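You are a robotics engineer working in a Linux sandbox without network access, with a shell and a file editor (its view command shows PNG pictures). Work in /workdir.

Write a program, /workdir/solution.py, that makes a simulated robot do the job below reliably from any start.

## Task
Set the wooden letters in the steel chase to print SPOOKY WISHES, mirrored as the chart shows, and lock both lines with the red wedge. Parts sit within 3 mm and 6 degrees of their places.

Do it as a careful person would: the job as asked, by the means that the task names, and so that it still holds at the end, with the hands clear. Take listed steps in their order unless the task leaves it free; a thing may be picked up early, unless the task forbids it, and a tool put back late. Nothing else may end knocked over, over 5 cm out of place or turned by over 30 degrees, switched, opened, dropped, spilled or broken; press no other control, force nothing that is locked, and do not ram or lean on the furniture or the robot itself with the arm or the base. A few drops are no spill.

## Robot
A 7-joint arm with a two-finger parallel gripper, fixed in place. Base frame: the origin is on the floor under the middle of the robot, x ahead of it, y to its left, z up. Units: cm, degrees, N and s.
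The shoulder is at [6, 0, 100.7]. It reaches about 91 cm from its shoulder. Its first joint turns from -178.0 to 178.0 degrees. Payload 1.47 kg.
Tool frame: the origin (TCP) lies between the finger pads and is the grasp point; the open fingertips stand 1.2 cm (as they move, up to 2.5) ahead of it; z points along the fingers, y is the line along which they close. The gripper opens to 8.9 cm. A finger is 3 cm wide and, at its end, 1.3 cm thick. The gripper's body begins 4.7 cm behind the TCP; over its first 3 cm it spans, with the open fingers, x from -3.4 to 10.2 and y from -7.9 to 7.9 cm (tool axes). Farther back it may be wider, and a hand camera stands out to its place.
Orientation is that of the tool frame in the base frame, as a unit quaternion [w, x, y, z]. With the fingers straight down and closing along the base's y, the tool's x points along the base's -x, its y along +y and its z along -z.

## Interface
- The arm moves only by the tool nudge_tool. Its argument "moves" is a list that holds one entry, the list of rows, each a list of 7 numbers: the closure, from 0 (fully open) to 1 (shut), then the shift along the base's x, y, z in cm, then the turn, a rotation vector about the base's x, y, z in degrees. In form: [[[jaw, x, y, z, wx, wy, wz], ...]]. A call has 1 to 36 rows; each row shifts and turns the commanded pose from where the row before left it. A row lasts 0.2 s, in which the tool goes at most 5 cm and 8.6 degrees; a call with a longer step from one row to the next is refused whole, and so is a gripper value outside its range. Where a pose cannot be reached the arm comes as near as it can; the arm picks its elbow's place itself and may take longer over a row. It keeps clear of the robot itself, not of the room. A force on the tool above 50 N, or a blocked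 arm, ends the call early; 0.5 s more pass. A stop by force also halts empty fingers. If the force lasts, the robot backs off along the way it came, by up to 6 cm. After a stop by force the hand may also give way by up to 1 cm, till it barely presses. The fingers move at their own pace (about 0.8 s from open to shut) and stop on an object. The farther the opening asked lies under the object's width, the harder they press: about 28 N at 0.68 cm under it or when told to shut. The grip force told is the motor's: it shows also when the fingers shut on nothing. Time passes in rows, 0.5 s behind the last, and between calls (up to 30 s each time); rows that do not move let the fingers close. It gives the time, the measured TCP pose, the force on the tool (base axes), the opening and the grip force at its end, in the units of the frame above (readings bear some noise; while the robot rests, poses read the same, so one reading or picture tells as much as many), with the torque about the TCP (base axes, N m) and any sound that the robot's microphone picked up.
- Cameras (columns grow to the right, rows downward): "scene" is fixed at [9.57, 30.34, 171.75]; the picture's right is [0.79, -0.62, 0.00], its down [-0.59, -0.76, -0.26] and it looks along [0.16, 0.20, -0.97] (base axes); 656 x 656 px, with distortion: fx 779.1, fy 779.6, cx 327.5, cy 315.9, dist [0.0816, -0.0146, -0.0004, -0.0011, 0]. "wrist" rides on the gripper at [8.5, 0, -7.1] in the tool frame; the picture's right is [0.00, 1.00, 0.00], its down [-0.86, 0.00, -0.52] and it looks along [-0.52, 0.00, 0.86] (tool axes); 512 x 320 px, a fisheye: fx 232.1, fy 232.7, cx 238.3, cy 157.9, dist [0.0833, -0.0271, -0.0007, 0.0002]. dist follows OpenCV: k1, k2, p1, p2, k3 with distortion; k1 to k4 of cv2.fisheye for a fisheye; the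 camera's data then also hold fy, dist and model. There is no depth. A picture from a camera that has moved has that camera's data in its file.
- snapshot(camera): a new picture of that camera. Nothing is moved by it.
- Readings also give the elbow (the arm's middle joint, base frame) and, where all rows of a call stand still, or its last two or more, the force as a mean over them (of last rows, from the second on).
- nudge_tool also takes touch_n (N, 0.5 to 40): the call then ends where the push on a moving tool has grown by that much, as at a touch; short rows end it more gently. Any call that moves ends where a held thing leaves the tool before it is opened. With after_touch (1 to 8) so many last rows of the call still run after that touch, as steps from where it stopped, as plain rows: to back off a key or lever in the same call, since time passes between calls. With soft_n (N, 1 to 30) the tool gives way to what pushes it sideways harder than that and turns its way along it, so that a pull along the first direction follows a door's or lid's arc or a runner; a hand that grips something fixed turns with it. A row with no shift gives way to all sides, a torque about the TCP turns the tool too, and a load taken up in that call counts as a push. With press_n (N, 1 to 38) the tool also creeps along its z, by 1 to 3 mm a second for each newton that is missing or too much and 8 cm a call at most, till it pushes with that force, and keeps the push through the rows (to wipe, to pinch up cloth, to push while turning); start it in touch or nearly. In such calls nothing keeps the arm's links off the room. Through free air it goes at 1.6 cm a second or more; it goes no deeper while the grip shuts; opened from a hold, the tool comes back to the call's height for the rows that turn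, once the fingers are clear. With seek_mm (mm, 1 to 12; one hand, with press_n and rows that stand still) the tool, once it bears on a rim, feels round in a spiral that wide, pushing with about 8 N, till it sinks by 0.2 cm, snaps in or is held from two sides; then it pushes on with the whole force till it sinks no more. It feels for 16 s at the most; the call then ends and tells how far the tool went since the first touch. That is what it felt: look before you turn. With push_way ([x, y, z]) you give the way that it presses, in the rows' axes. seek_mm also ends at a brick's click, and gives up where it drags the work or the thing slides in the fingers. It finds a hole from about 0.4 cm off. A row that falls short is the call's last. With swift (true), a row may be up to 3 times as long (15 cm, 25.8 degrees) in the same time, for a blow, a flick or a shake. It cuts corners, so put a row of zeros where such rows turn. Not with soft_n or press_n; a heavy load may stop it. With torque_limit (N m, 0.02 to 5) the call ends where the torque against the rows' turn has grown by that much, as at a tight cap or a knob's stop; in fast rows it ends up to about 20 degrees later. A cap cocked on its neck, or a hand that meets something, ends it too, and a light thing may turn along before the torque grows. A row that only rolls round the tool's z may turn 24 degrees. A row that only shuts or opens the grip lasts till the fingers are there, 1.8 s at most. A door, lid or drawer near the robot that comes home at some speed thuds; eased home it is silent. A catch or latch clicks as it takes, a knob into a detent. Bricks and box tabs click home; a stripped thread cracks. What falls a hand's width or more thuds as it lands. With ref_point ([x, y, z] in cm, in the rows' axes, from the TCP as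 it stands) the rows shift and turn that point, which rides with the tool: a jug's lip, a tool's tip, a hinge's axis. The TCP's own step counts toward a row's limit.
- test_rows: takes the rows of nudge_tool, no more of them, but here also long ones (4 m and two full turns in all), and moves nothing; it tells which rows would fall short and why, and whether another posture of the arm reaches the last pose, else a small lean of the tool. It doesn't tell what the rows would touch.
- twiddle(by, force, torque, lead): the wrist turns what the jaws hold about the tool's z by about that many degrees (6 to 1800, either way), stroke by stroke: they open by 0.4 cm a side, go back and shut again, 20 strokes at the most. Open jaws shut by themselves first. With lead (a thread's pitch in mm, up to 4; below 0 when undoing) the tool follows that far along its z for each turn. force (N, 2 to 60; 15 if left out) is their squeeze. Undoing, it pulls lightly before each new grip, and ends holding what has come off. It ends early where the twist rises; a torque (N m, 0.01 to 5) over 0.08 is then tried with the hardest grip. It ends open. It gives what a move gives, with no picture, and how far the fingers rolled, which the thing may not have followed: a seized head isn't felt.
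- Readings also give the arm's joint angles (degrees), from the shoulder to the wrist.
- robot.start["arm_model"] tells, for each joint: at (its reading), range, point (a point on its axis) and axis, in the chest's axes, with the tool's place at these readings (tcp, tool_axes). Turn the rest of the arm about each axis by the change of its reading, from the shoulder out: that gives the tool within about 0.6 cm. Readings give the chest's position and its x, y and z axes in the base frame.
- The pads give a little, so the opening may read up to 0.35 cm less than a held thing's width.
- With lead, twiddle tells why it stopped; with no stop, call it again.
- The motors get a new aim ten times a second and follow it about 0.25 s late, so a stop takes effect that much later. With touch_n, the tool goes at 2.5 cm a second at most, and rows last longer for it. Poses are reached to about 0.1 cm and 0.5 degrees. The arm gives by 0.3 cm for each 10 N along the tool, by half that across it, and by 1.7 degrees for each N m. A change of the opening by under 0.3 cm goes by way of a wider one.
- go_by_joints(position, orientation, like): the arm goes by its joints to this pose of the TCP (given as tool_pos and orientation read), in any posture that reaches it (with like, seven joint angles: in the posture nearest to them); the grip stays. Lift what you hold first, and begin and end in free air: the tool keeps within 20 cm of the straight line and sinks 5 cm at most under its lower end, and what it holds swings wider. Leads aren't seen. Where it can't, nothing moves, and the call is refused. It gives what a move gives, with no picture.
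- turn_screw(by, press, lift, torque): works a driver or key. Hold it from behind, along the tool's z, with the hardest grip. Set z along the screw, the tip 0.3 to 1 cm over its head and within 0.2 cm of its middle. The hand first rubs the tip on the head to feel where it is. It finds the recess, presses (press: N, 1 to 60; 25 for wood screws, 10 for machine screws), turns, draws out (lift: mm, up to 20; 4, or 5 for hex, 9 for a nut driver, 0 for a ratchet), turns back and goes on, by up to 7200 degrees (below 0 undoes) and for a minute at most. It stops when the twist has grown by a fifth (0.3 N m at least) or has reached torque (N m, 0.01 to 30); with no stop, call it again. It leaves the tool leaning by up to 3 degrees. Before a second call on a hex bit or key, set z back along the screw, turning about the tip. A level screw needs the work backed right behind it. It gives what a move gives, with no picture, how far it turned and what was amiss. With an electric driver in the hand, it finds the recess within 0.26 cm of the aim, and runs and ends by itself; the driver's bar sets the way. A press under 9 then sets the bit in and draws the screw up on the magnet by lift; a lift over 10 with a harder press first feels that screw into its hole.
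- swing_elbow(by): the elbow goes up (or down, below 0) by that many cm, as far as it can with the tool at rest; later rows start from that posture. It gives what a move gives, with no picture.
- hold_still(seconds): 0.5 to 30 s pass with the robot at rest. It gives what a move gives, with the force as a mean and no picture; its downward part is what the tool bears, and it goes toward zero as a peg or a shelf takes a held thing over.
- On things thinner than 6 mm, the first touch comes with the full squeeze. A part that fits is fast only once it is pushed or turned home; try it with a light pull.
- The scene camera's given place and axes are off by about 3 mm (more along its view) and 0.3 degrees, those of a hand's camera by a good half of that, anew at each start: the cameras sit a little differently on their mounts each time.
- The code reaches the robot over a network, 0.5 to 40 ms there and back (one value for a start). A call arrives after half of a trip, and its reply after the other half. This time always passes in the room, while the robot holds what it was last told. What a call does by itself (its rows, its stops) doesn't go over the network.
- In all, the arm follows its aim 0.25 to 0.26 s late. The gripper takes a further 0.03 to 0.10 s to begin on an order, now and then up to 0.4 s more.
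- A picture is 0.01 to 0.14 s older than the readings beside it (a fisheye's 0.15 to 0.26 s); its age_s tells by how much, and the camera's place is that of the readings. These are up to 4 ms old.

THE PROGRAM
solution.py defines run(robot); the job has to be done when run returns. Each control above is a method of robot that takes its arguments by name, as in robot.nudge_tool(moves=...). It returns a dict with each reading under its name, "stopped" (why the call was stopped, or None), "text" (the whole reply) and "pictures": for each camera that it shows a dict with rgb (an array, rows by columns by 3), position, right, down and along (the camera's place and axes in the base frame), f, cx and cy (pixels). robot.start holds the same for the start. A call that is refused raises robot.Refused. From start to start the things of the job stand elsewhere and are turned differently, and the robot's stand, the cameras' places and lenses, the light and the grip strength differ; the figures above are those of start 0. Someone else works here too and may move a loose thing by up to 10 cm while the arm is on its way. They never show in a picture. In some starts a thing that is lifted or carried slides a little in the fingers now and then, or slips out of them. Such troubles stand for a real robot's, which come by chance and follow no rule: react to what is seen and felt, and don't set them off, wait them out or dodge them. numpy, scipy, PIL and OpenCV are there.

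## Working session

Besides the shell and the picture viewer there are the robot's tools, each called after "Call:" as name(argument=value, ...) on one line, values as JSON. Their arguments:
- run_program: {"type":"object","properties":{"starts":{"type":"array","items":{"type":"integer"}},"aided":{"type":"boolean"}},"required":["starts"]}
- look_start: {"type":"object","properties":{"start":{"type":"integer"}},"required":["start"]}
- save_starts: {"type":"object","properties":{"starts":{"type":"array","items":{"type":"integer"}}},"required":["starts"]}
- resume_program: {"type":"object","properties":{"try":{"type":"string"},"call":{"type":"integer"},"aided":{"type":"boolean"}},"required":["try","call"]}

Start 0 reads:
time: 0.0
tool_pos: [39.31, 24.46, 109.78]
orientation: [0.0, 0.0, 1.0, 0.0]
ft_force: [0.1, 0.6, -0.2]
wrist_torque: [0.02, -0.02, -0.02]
opening: 8.9
grasp_force: 0.1
joint angles: [43.1, -12.5, -5.9, 108.6, -1.3, 83.9, -142.5]
elbow: [5.04, -1.17, 130.4]
chest position: [0.11, 0.0, 100.63]
chest axes: [[1.0, 0.0, 0.0], [0.0, 1.0, 0.0], [0.0, 0.0, 1.0]]
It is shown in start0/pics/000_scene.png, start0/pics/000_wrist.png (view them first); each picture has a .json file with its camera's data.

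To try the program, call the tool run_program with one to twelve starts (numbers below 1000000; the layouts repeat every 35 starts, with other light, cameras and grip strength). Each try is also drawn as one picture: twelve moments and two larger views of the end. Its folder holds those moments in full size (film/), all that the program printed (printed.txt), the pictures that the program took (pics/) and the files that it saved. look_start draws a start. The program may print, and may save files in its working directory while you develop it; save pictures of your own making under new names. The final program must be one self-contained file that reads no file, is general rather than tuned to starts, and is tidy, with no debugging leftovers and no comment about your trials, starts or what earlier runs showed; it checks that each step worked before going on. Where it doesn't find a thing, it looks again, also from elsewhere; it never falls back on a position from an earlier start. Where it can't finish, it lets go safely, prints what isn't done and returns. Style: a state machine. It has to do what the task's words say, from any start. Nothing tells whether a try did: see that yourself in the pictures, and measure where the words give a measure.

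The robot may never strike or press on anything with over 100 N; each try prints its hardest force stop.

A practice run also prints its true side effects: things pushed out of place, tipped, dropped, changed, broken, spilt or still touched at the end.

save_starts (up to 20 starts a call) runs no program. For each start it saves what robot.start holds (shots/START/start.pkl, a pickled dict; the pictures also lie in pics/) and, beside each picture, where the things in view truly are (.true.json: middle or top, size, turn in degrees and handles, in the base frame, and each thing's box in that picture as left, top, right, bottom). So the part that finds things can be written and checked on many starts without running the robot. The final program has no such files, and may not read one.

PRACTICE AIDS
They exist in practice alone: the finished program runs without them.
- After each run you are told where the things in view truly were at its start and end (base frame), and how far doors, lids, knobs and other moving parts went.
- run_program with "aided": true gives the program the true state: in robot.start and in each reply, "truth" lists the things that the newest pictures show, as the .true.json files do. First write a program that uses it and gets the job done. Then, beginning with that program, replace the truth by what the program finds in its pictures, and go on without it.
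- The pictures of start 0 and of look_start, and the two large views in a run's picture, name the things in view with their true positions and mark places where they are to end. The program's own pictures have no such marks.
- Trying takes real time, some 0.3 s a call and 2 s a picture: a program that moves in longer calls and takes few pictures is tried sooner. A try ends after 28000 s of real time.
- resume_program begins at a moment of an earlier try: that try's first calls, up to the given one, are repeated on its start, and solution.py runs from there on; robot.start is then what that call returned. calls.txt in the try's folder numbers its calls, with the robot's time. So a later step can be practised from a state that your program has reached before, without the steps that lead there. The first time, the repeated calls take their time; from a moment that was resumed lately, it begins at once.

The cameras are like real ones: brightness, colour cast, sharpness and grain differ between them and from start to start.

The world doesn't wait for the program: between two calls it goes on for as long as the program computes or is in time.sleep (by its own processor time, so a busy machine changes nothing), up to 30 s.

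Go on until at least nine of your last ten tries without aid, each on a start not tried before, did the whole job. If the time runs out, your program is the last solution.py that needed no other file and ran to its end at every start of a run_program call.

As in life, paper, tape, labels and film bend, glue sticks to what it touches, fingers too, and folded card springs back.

```bash
cd /workdir && ls -laR . | head -50 && cat start0/pics/*.json; nproc; free -g; python3 -c "import cv2, scipy, numpy; print(cv2.__version__, scipy.__version__, numpy.__version__)"; pip list 2>/dev/null
```

```text
.:
total 16
drwxr-xr-x  4 agent agent 4096 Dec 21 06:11 .
drwxr-xr-x 22 root  root  4096 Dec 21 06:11 ..
drwxr-xr-x  2 agent agent 4096 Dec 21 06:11 pics
drwxr-xr-x  3 agent agent 4096 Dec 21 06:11 start0

./pics:
total 8
drwxr-xr-x 2 agent agent 4096 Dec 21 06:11 .
drwxr-xr-x 4 agent agent 4096 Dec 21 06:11 ..

./start0:
total 12
drwxr-xr-x 3 agent agent 4096 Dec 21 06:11 .
drwxr-xr-x 4 agent agent 4096 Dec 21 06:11 ..
drwxr-xr-x 2 agent agent 4096 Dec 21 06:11 pics

./start0/pics:
total 796
drwxr-xr-x 2 agent agent   4096 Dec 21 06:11 .
drwxr-xr-x 3 agent agent   4096 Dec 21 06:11 ..
-rw-r--r-- 1 agent agent    274 Jan  1  1970 000_scene.json
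-rw-r--r-- 1 agent agent 536570 Jan  1  1970 000_scene.png
-rw-r--r-- 1 agent agent    270 Jan  1  1970 000_wrist.json
-rw-r--r-- 1 agent agent 259126 Jan  1  1970 000_wrist.png
{"position": [9.57, 30.34, 171.75], "right": [0.7877, -0.6161, 0.0], "down": [-0.5949, -0.7605, -0.2603], "along": [0.1604, 0.205, -0.9655], "f": 779.1, "cx": 327.5, "cy": 315.9, "fy": 779.6, "dist": [0.0816, -0.0146, -0.0004, -0.0011, 0], "model": "radial", "age_s": 0.045}{"position": [30.79, 24.57, 116.88], "right": [0.0005, 1.0, 0.0008], "down": [0.8563, -0.0008, 0.5165], "along": [0.5165, 0.0004, -0.8563], "f": 232.1, "cx": 238.3, "cy": 157.9, "fy": 232.7, "dist": [0.0833, -0.0271, -0.0007, 0.0002], "model": "fisheye", "age_s": 0.249}2
               total        used        free      shared  buff/cache   available
Mem:               3           0           3           0           0           3
Swap:              0           0           0
4.12.0 1.16.1 2.3.5
```

View /workdir/start0/pics/000_scene.png

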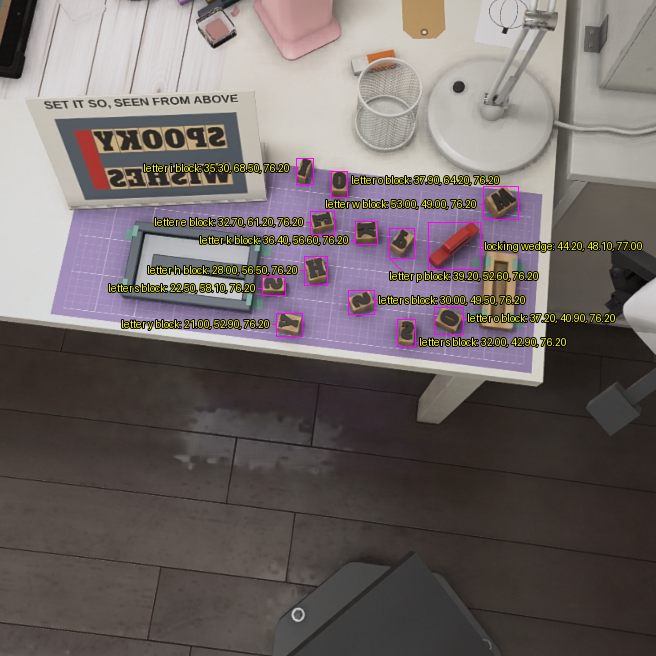

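View /workdir/start0/pics/000_wrist.png

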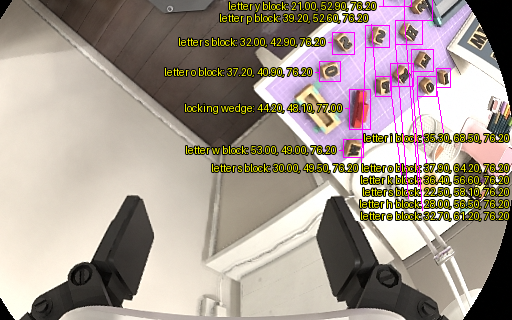

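Call:
save_starts(starts=[0,1,2,3,4,5,6,7,8,9,10,11,12,13,14,15,16,17,18,19])

```text
shots/0: start.pkl, pics/000_scene.true.json, pics/000_wrist.true.json
shots/1: start.pkl, pics/000_scene.true.json, pics/000_wrist.true.json
shots/2: start.pkl, pics/000_scene.true.json, pics/000_wrist.true.json
shots/3: start.pkl, pics/000_scene.true.json, pics/000_wrist.true.json
shots/4: start.pkl, pics/000_scene.true.json, pics/000_wrist.true.json
shots/5: start.pkl, pics/000_scene.true.json, pics/000_wrist.true.json
shots/6: start.pkl, pics/000_scene.true.json, pics/000_wrist.true.json
shots/7: start.pkl, pics/000_scene.true.json, pics/000_wrist.true.json
shots/8: start.pkl, pics/000_scene.true.json, pics/000_wrist.true.json
shots/9: start.pkl, pics/000_scene.true.json, pics/000_wrist.true.json
shots/10: start.pkl, pics/000_scene.true.json, pics/000_wrist.true.json
shots/11: start.pkl, pics/000_scene.true.json, pics/000_wrist.true.json
shots/12: start.pkl, pics/000_scene.true.json, pics/000_wrist.true.json
shots/13: start.pkl, pics/000_scene.true.json, pics/000_wrist.true.json
shots/14: start.pkl, pics/000_scene.true.json, pics/000_wrist.true.json
shots/15: start.pkl, pics/000_scene.true.json, pics/000_wrist.true.json
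shots/16: start.pkl, pics/000_scene.true.json, pics/000_wrist.true.json
shots/17: start.pkl, pics/000_scene.true.json, pics/000_wrist.true.json
shots/18: start.pkl, pics/000_scene.true.json, pics/000_wrist.true.json
shots/19: start.pkl, pics/000_scene.true.json, pics/000_wrist.true.json
```

Call:
look_start(start=1)

```text
time: 0.0
tool_pos: [53.46, -2.08, 99.82]
orientation: [0.0, 0.0, 1.0, 0.0]
ft_force: [0.6, 0.1, 0.0]
wrist_torque: [-0.02, 0.0, -0.01]
opening: 8.88
grasp_force: 0.0
joint angles: [72.0, 55.9, -105.8, 107.6, 52.9, 92.6, 138.6]
elbow: [18.08, 20.55, 118.29]
chest position: [0.08, 0.05, 100.66]
chest axes: [[1.0, 0.0, 0.0], [0.0, 1.0, 0.0], [0.0, 0.0, 1.0]]
pictures: runs/002_start1/pics/000_scene.png, runs/002_start1/pics/000_wrist.png
```

```bash
cd /workdir && ls -R shots/0 runs; cat shots/0/pics/000_scene.true.json; echo; cat shots/0/pics/000_wrist.true.json; echo; python3 -c "
import pickle
s=pickle.load(open('shots/0/start.pkl','rb'))
for k,v in s.items():
    if k!='pictures': print(k, repr(v))
for k,v in s['pictures'].items():
    print(k, {a:(b if a!='rgb' else b.shape) for a,b in v.items()})
"; python3 -m pip list 2>/dev/null; python3 --version; which gcc g++ cc
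```

```text
runs:
002_start1

runs/002_start1:
pics

runs/002_start1/pics:
000_scene.json
000_scene.png
000_wrist.json
000_wrist.png

shots/0:
pics
start.pkl

shots/0/pics:
000_scene.json
000_scene.png
000_scene.true.json
000_wrist.json
000_wrist.png
000_wrist.true.json
{"time_s": 0.0, "things": [{"name": "letter s block", "centre": [32.0, 42.9, 76.2], "size": [1.8, 2.8, 2.3], "yaw": 135.0, "tilt": 0, "foot_top_z": [75.0, 77.3], "box": [397, 319, 415, 346]}, {"name": "letter p block", "centre": [39.2, 52.6, 76.2], "size": [2.0, 2.8, 2.3], "yaw": 106.0, "tilt": 0, "foot_top_z": [75.0, 77.3], "box": [389, 228, 414, 258]}, {"name": "letter o block", "centre": [37.9, 64.2, 76.2], "size": [2.1, 2.8, 2.3], "yaw": -40.0, "tilt": 0, "foot_top_z": [75.0, 77.3], "box": [331, 171, 347, 197]}, {"name": "letter o block", "centre": [37.2, 40.9, 76.2], "size": [2.1, 2.8, 2.3], "yaw": -156.0, "tilt": 0, "foot_top_z": [75.0, 77.3], "box": [434, 307, 463, 334]}, {"name": "letter k block", "centre": [36.4, 56.6, 76.2], "size": [2.3, 2.8, 2.3], "yaw": 55.0, "tilt": 0, "foot_top_z": [75.0, 77.3], "box": [355, 221, 377, 244]}, {"name": "letter y block", "centre": [21.0, 52.9, 76.2], "size": [2.0, 2.8, 2.3], "yaw": 39.0, "tilt": 0, "foot_top_z": [75.0, 77.3], "box": [276, 313, 302, 336]}, {"name": "letter w block", "centre": [53.0, 49.0, 76.2], "size": [3.1, 2.8, 2.3], "yaw": 176.0, "tilt": 0, "foot_top_z": [75.0, 77.3], "box": [483, 186, 518, 219]}, {"name": "letter i block", "centre": [35.3, 68.5, 76.2], "size": [1.3, 2.8, 2.3], "yaw": 122.0, "tilt": 0, "foot_top_z": [75.0, 77.3], "box": [296, 158, 313, 184]}, {"name": "letter s block", "centre": [22.5, 58.1, 76.2], "size": [1.8, 2.8, 2.3], "yaw": 51.0, "tilt": 0, "foot_top_z": [75.0, 77.3], "box": [262, 277, 285, 295]}, {"name": "letter h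 block", "centre": [28.0, 56.5, 76.2], "size": [2.4, 2.8, 2.3], "yaw": 158.0, "tilt": 0, "foot_top_z": [75.0, 77.3], "box": [304, 256, 327, 285]}, {"name": "letter e block", "centre": [32.7, 61.2, 76.2], "size": [1.9, 2.8, 2.3], "yaw": 66.0, "tilt": 0, "foot_top_z": [75.0, 77.3], "box": [310, 211, 334, 234]}, {"name": "letter s block", "centre": [30.0, 49.5, 76.2], "size": [1.8, 2.8, 2.3], "yaw": 74.0, "tilt": 0, "foot_top_z": [75.0, 77.3], "box": [348, 290, 374, 314]}, {"name": "locking wedge", "centre": [44.2, 48.1, 77.0], "size": [1.6, 7.4, 4.0], "yaw": 93.0, "tilt": 0, "foot_top_z": [75.0, 79.0], "box": [428, 222, 480, 269]}]}
{"time_s": 0.0, "things": [{"name": "letter s block", "centre": [32.0, 42.9, 76.2], "size": [1.8, 2.8, 2.3], "yaw": 135.0, "tilt": 0, "foot_top_z": [75.0, 77.3], "box": [332, 32, 354, 54]}, {"name": "letter p block", "centre": [39.2, 52.6, 76.2], "size": [2.0, 2.8, 2.3], "yaw": 106.0, "tilt": 0, "foot_top_z": [75.0, 77.3], "box": [375, 76, 391, 96]}, {"name": "letter o block", "centre": [37.9, 64.2, 76.2], "size": [2.1, 2.8, 2.3], "yaw": -40.0, "tilt": 0, "foot_top_z": [75.0, 77.3], "box": [417, 76, 436, 96]}, {"name": "letter o block", "centre": [37.2, 40.9, 76.2], "size": [2.1, 2.8, 2.3], "yaw": -156.0, "tilt": 0, "foot_top_z": [75.0, 77.3], "box": [319, 61, 340, 81]}, {"name": "letter k block", "centre": [36.4, 56.6, 76.2], "size": [2.3, 2.8, 2.3], "yaw": 55.0, "tilt": 0, "foot_top_z": [75.0, 77.3], "box": [390, 63, 413, 86]}, {"name": "letter y block", "centre": [21.0, 52.9, 76.2], "size": [2.0, 2.8, 2.3], "yaw": 39.0, "tilt": 0, "foot_top_z": [75.0, 77.3], "box": [383, -23, 411, 6]}, {"name": "letter w block", "centre": [53.0, 49.0, 76.2], "size": [3.1, 2.8, 2.3], "yaw": 176.0, "tilt": 0, "foot_top_z": [75.0, 77.3], "box": [343, 139, 363,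 157]}, {"name": "letter i block", "centre": [35.3, 68.5, 76.2], "size": [1.3, 2.8, 2.3], "yaw": 122.0, "tilt": 0, "foot_top_z": [75.0, 77.3], "box": [436, 68, 450, 87]}, {"name": "letter s block", "centre": [22.5, 58.1, 76.2], "size": [1.8, 2.8, 2.3], "yaw": 51.0, "tilt": 0, "foot_top_z": [75.0, 77.3], "box": [404, -8, 432, 20]}, {"name": "letter h block", "centre": [28.0, 56.5, 76.2], "size": [2.4, 2.8, 2.3], "yaw": 158.0, "tilt": 0, "foot_top_z": [75.0, 77.3], "box": [395, 20, 422, 44]}, {"name": "letter e block", "centre": [32.7, 61.2, 76.2], "size": [1.9, 2.8, 2.3], "yaw": 66.0, "tilt": 0, "foot_top_z": [75.0, 77.3], "box": [411, 49, 433, 71]}, {"name": "letter s block", "centre": [30.0, 49.5, 76.2], "size": [1.8, 2.8, 2.3], "yaw": 74.0, "tilt": 0, "foot_top_z": [75.0, 77.3], "box": [365, 25, 389, 47]}, {"name": "locking wedge", "centre": [44.2, 48.1, 77.0], "size": [1.6, 7.4, 4.0], "yaw": 93.0, "tilt": 0, "foot_top_z": [75.0, 79.0], "box": [349, 89, 370, 129]}]}
stopped None
text 'time: 0.0\ntool_pos: [39.31, 24.46, 109.78]\norientation: [0.0, 0.0, 1.0, 0.0]\nft_force: [0.1, 0.6, -0.2]\nwrist_torque: [0.02, -0.02, -0.02]\nopening: 8.9\ngrasp_force: 0.1\njoint angles: [43.1, -12.5, -5.9, 108.6, -1.3, 83.9, -142.5]\nelbow: [5.04, -1.17, 130.4]\nchest position: [0.11, 0.0, 100.63]\nchest axes: [[1.0, 0.0, 0.0], [0.0, 1.0, 0.0], [0.0, 0.0, 1.0]]'
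time 0.0
tool_pos [39.31, 24.46, 109.78]
orientation [0.0, 0.0, 1.0, 0.0]
ft_force [0.1, 0.6, -0.2]
wrist_torque [0.02, -0.02, -0.02]
opening 8.9
grasp_force 0.1
joint angles [43.1, -12.5, -5.9, 108.6, -1.3, 83.9, -142.5]
elbow [5.04, -1.17, 130.4]
chest position [0.11, 0.0, 100.63]
chest axes [[1.0, 0.0, 0.0], [0.0, 1.0, 0.0], [0.0, 0.0, 1.0]]
scene {'position': array([  9.57,  30.34, 171.75]), 'right': array([ 0.7877, -0.6161,  0.    ]), 'down': array([-0.5949, -0.7605, -0.2603]), 'along': array([ 0.1604,  0.205 , -0.9655]), 'f': 779.1, 'cx': 327.5, 'cy': 315.9, 'fy': 779.6, 'dist': array([ 0.0816, -0.0146, -0.0004, -0.0011,  0.    ]), 'model': 'radial', 'age_s': 0.045, 'rgb': (656, 656, 3)}
wrist {'position': array([ 30.79,  24.57, 116.88]), 'right': array([5.e-04, 1.e+00, 8.e-04]), 'down': array([ 8.563e-01, -8.000e-04,  5.165e-01]), 'along': array([ 5.165e-01,  4.000e-04, -8.563e-01]), 'f': 232.1, 'cx': 238.3, 'cy': 157.9, 'fy': 232.7, 'dist': array([ 0.0833, -0.0271, -0.0007,  0.0002]), 'model': 'fisheye', 'age_s': 0.249, 'rgb': (320, 512, 3)}
Python 3.13.15which: no gcc in (/usr/local/sbin:/usr/local/bin:/usr/sbin:/usr/bin:/sbin:/bin)
which: no g++ in (/usr/local/sbin:/usr/local/bin:/usr/sbin:/usr/bin:/sbin:/bin)
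which: no cc in (/usr/local/sbin:/usr/local/bin:/usr/sbin:/usr/bin:/sbin:/bin)
```

View /workdir/runs/002_start1/pics/000_scene.png

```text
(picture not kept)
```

View /workdir/shots/0/pics/000_scene.png

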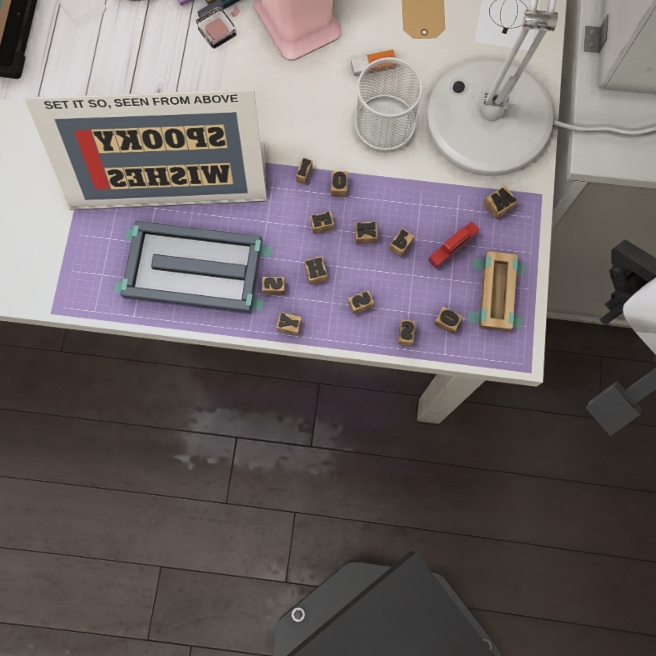

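Call:
save_starts(starts=[20,21,22,23,24,25,26,27,28,29,30,31,32,33,34])

```text
shots/20: start.pkl, pics/000_scene.true.json, pics/000_wrist.true.json
shots/21: start.pkl, pics/000_scene.true.json, pics/000_wrist.true.json
shots/22: start.pkl, pics/000_scene.true.json, pics/000_wrist.true.json
shots/23: start.pkl, pics/000_scene.true.json, pics/000_wrist.true.json
shots/24: start.pkl, pics/000_scene.true.json, pics/000_wrist.true.json
shots/25: start.pkl, pics/000_scene.true.json, pics/000_wrist.true.json
shots/26: start.pkl, pics/000_scene.true.json, pics/000_wrist.true.json
shots/27: start.pkl, pics/000_scene.true.json, pics/000_wrist.true.json
shots/28: start.pkl, pics/000_scene.true.json, pics/000_wrist.true.json
shots/29: start.pkl, pics/000_scene.true.json, pics/000_wrist.true.json
shots/30: start.pkl, pics/000_scene.true.json, pics/000_wrist.true.json
shots/31: start.pkl, pics/000_scene.true.json, pics/000_wrist.true.json
shots/32: start.pkl, pics/000_scene.true.json, pics/000_wrist.true.json
shots/33: start.pkl, pics/000_scene.true.json, pics/000_wrist.true.json
shots/34: start.pkl, pics/000_scene.true.json, pics/000_wrist.true.json
```

```bash
cd /workdir && mkdir -p v && cat > mont.py <<'E'
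import cv2, numpy as np, sys
def mont(ims, cols, path):
    h=max(i.shape[0] for i in ims); w=max(i.shape[1] for i in ims)
    rows=(len(ims)+cols-1)//cols
    M=np.zeros((rows*h,cols*w,3),np.uint8)
    for k,i in enumerate(ims):
        if i.ndim==2: i=cv2.cvtColor(i,cv2.COLOR_GRAY2BGR)
        M[k//cols*h:k//cols*h+i.shape[0],k%cols*w:k%cols*w+i.shape[1]]=i
    cv2.imwrite(path,M)
E
python3 -c "
from mont import *
for a in range(0,18,6):
    ims=[]
    for s in range(a,a+6):
        i=cv2.imread(f'shots/{s}/pics/000_scene.png'); print(s,i.shape); cv2.putText(i,str(s),(5,30),0,1,(0,255,255),2); ims.append(i)
    mont(ims,3,f'v/sc{a}.png')
i=cv2.imread('shots/0/pics/000_scene.png')[80:380,20:560]
cv2.imwrite('v/z0.png',cv2.resize(i,None,fx=3,fy=3,interpolation=cv2.INTER_CUBIC))
"
```

```text
0 (656, 656, 3)
1 (656, 656, 3)
2 (656, 656, 3)
3 (656, 656, 3)
4 (656, 656, 3)
5 (656, 656, 3)
6 (656, 656, 3)
7 (656, 656, 3)
8 (656, 656, 3)
9 (656, 656, 3)
10 (656, 656, 3)
11 (656, 656, 3)
12 (656, 656, 3)
13 (656, 656, 3)
14 (656, 656, 3)
15 (656, 656, 3)
16 (656, 656, 3)
17 (656, 656, 3)
```

View /workdir/v/z0.png

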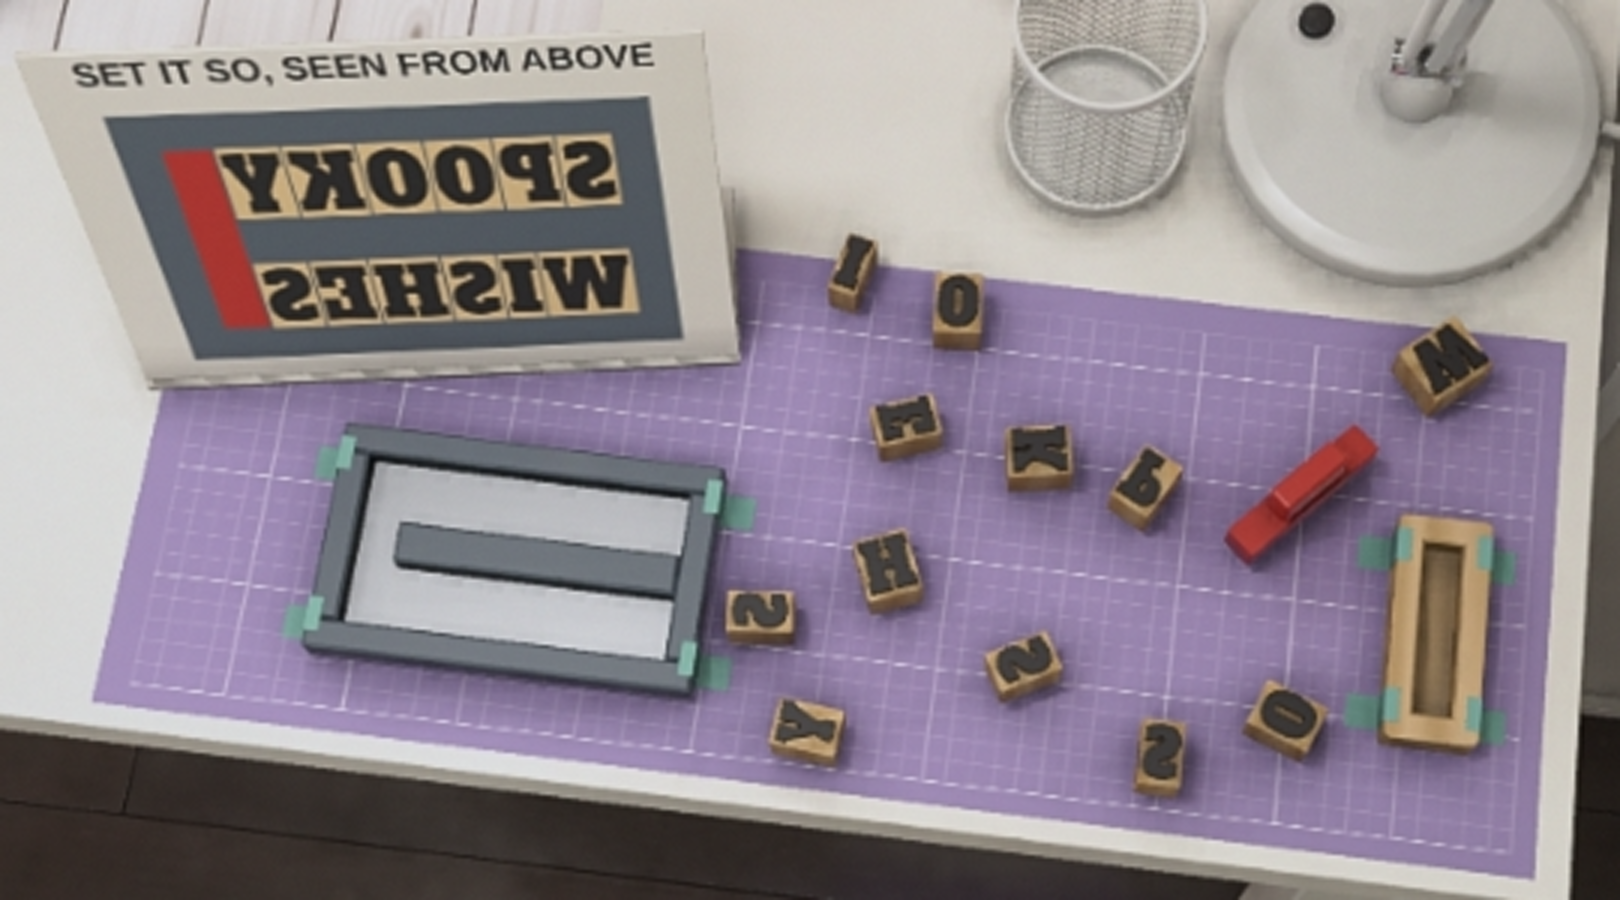

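View /workdir/v/sc0.png

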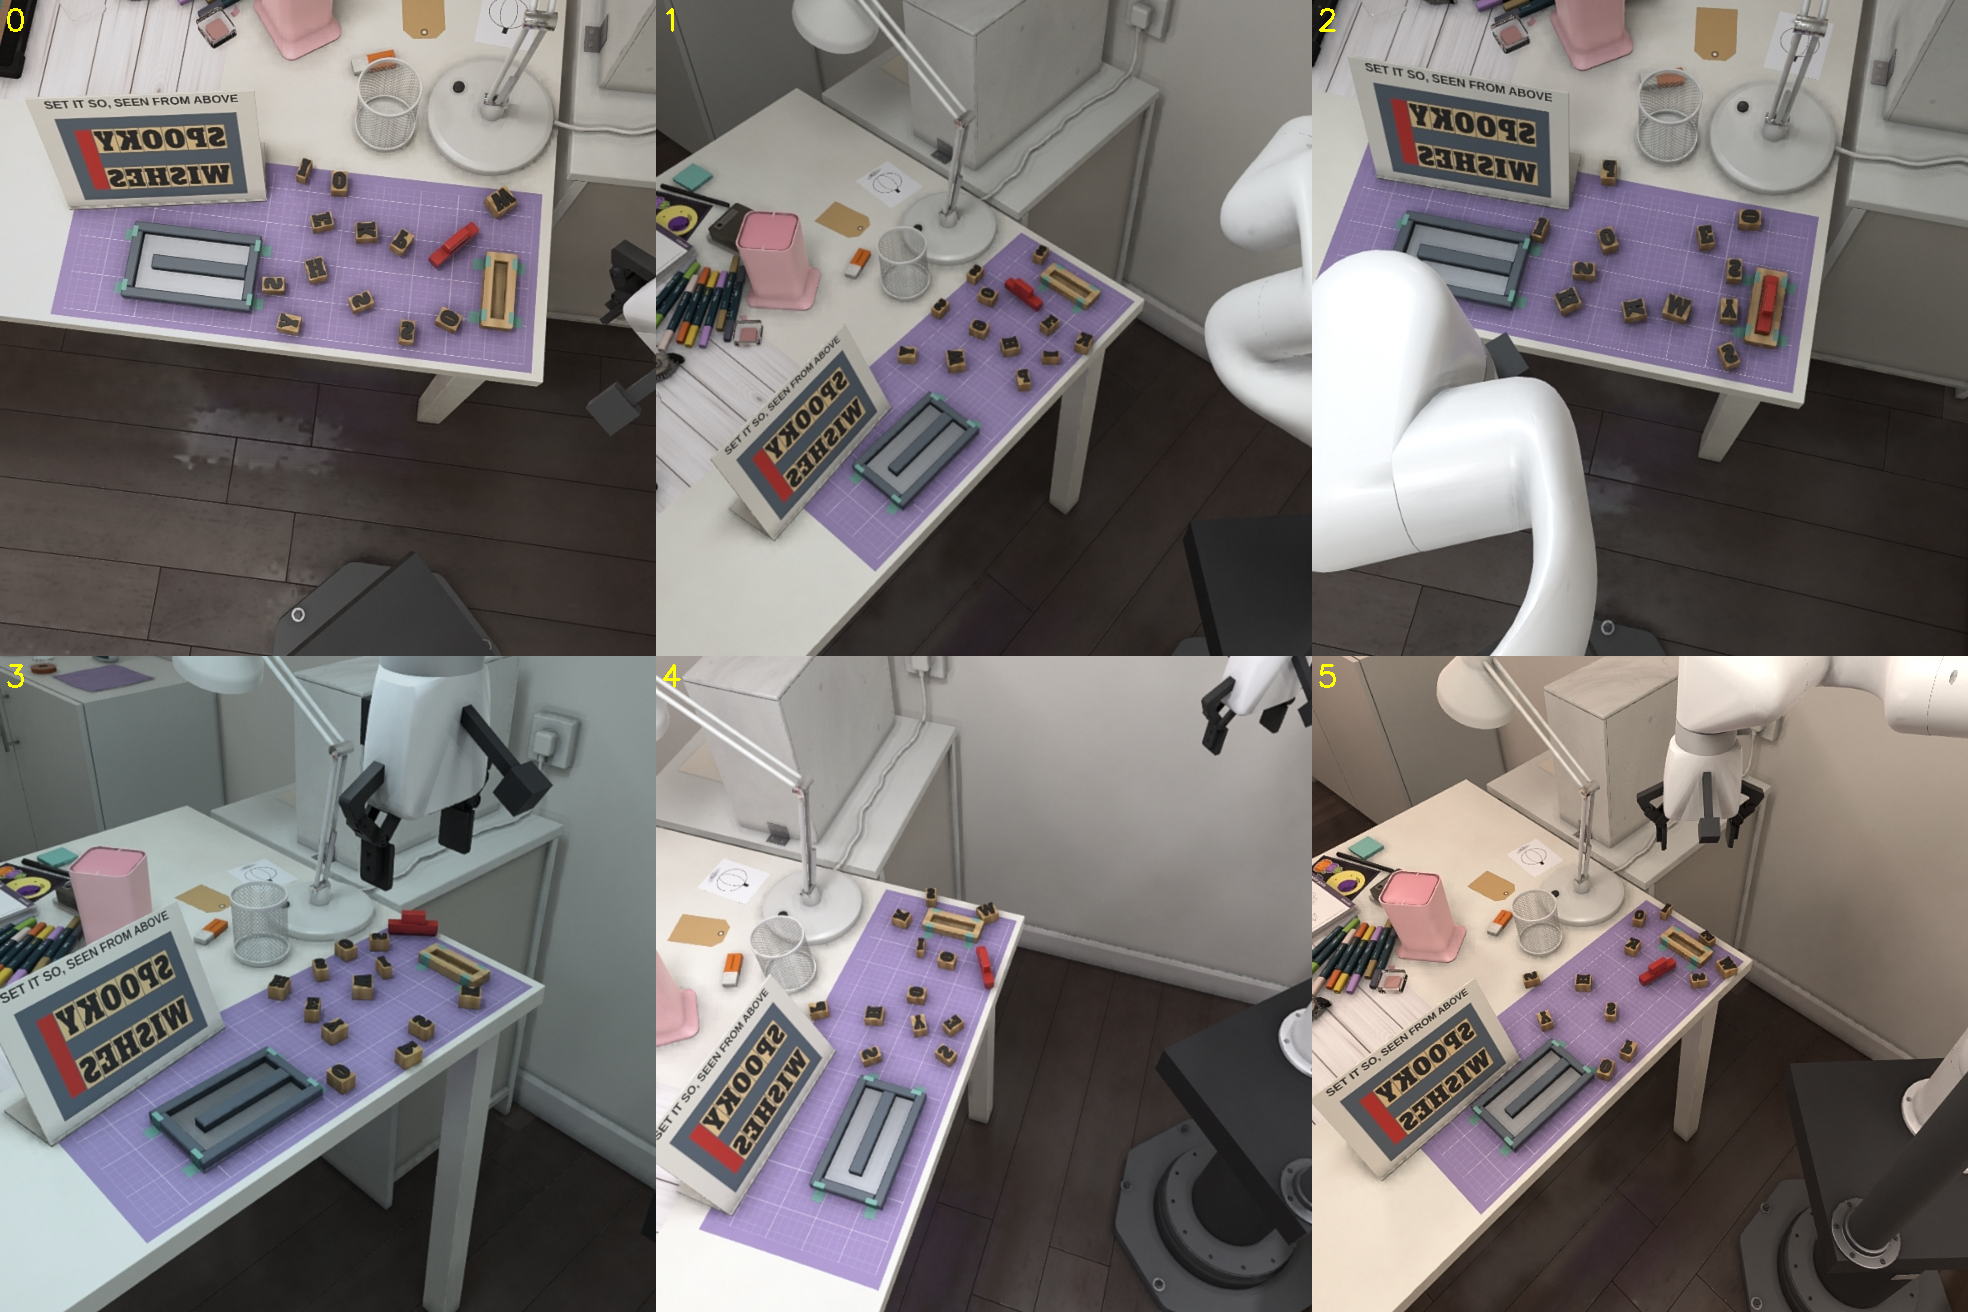

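```bash
cd /workdir && python3 -c "
from mont import *
import pickle, json
for a in range(6,35,10):
    ims=[]
    for s in range(a,min(35,a+10)):
        i=cv2.imread(f'shots/{s}/pics/000_scene.png'); i=cv2.resize(i,(492,492),interpolation=cv2.INTER_AREA); cv2.putText(i,str(s),(5,30),0,1,(0,255,255),2); ims.append(i)
    mont(ims,4,f'v/sc{a}.png')
for s in range(35):
    st=pickle.load(open(f'shots/{s}/start.pkl','rb'))
    t=json.load(open(f'shots/{s}/pics/000_scene.true.json'))['things']
    P=np.array([x['centre'] for x in t])
    w=[x for x in t if 'wedge' in x['name']]
    r=np.hypot(P[:,0]-6,P[:,1])
    print(s,st['tool_pos'],st['orientation'],len(t),P.mean(0).round(1),r.min().round(),r.max().round(),[(x['centre'],x['yaw'],x['tilt']) for x in w], set(x['tilt'] for x in t), set(x['centre'][2] for x in t), st['pictures']['scene']['position'], list(st['pictures']), [k for k in st if k in('arm_model',)])
"
```

```text
0 [39.31, 24.46, 109.78] [0.0, 0.0, 1.0, 0.0] 13 [34.6 53.9 76.3] 50.0 75.0 [([44.2, 48.1, 77.0], 93.0, 0)] {0} {76.2, 77.0} [  9.57  30.34 171.75] ['scene', 'wrist'] []
1 [53.46, -2.08, 99.82] [0.0, 0.0, 1.0, 0.0] 13 [51.7 45.  76.3] 52.0 75.0 [([57.4, 40.9, 77.0], -50.0, 0)] {0} {76.2, 77.0} [-36.48  54.61 191.53] ['scene', 'wrist'] []
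2 [19.89, 35.17, 102.56] [0.0, 0.0, 1.0, 0.0] 13 [47.4 47.5 76.3] 54.0 77.0 [([55.5, 36.4, 77.4], -45.0, 0)] {0} {76.2, 77.4} [ 23.69  17.34 165.99] ['scene', 'wrist'] []
3 [37.59, 36.6, 109.25] [0.0, 0.0, 1.0, 0.0] 14 [59.2 22.5 76.8] 44.0 81.0 [([65.5, 3.5, 77.0], 133.0, 0)] {0} {83.1, 76.2, 77.0} [ -1.9   83.4  138.17] ['scene', 'wrist'] []
4 [39.19, 1.24, 108.89] [-0.001, 0.0, 1.0, 0.0] 13 [43.6 49.6 76.3] 53.0 77.0 [([41.2, 39.4, 77.0], -106.0, 0)] {0} {76.2, 77.0} [-16.03  69.83 164.81] ['scene', 'wrist'] []Traceback (most recent call last):
  File "<string>", line 15, in <module>
    print(s,st['tool_pos'],st['orientation'],len(t),P.mean(0).round(1),r.min().round(),r.max().round(),[(x['centre'],x['yaw'],x['tilt']) for x in w], set(x['tilt'] for x in t), set(x['centre'][2] for x in t), st['pictures']['scene']['position'], list(st['pictures']), [k for k in st if k in('arm_model',)])
                                                                                                                                                      ~~~^^^^^^^^^^^^^^^^^^^^^^
  File "<string>", line 15, in <genexpr>
    print(s,st['tool_pos'],st['orientation'],len(t),P.mean(0).round(1),r.min().round(),r.max().round(),[(x['centre'],x['yaw'],x['tilt']) for x in w], set(x['tilt'] for x in t), set(x['centre'][2] for x in t), st['pictures']['scene']['position'], list(st['pictures']), [k for k in st if k in('arm_model',)])
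                                                                                                                                                          ~^^^^^^^^
KeyError: 'tilt'
```

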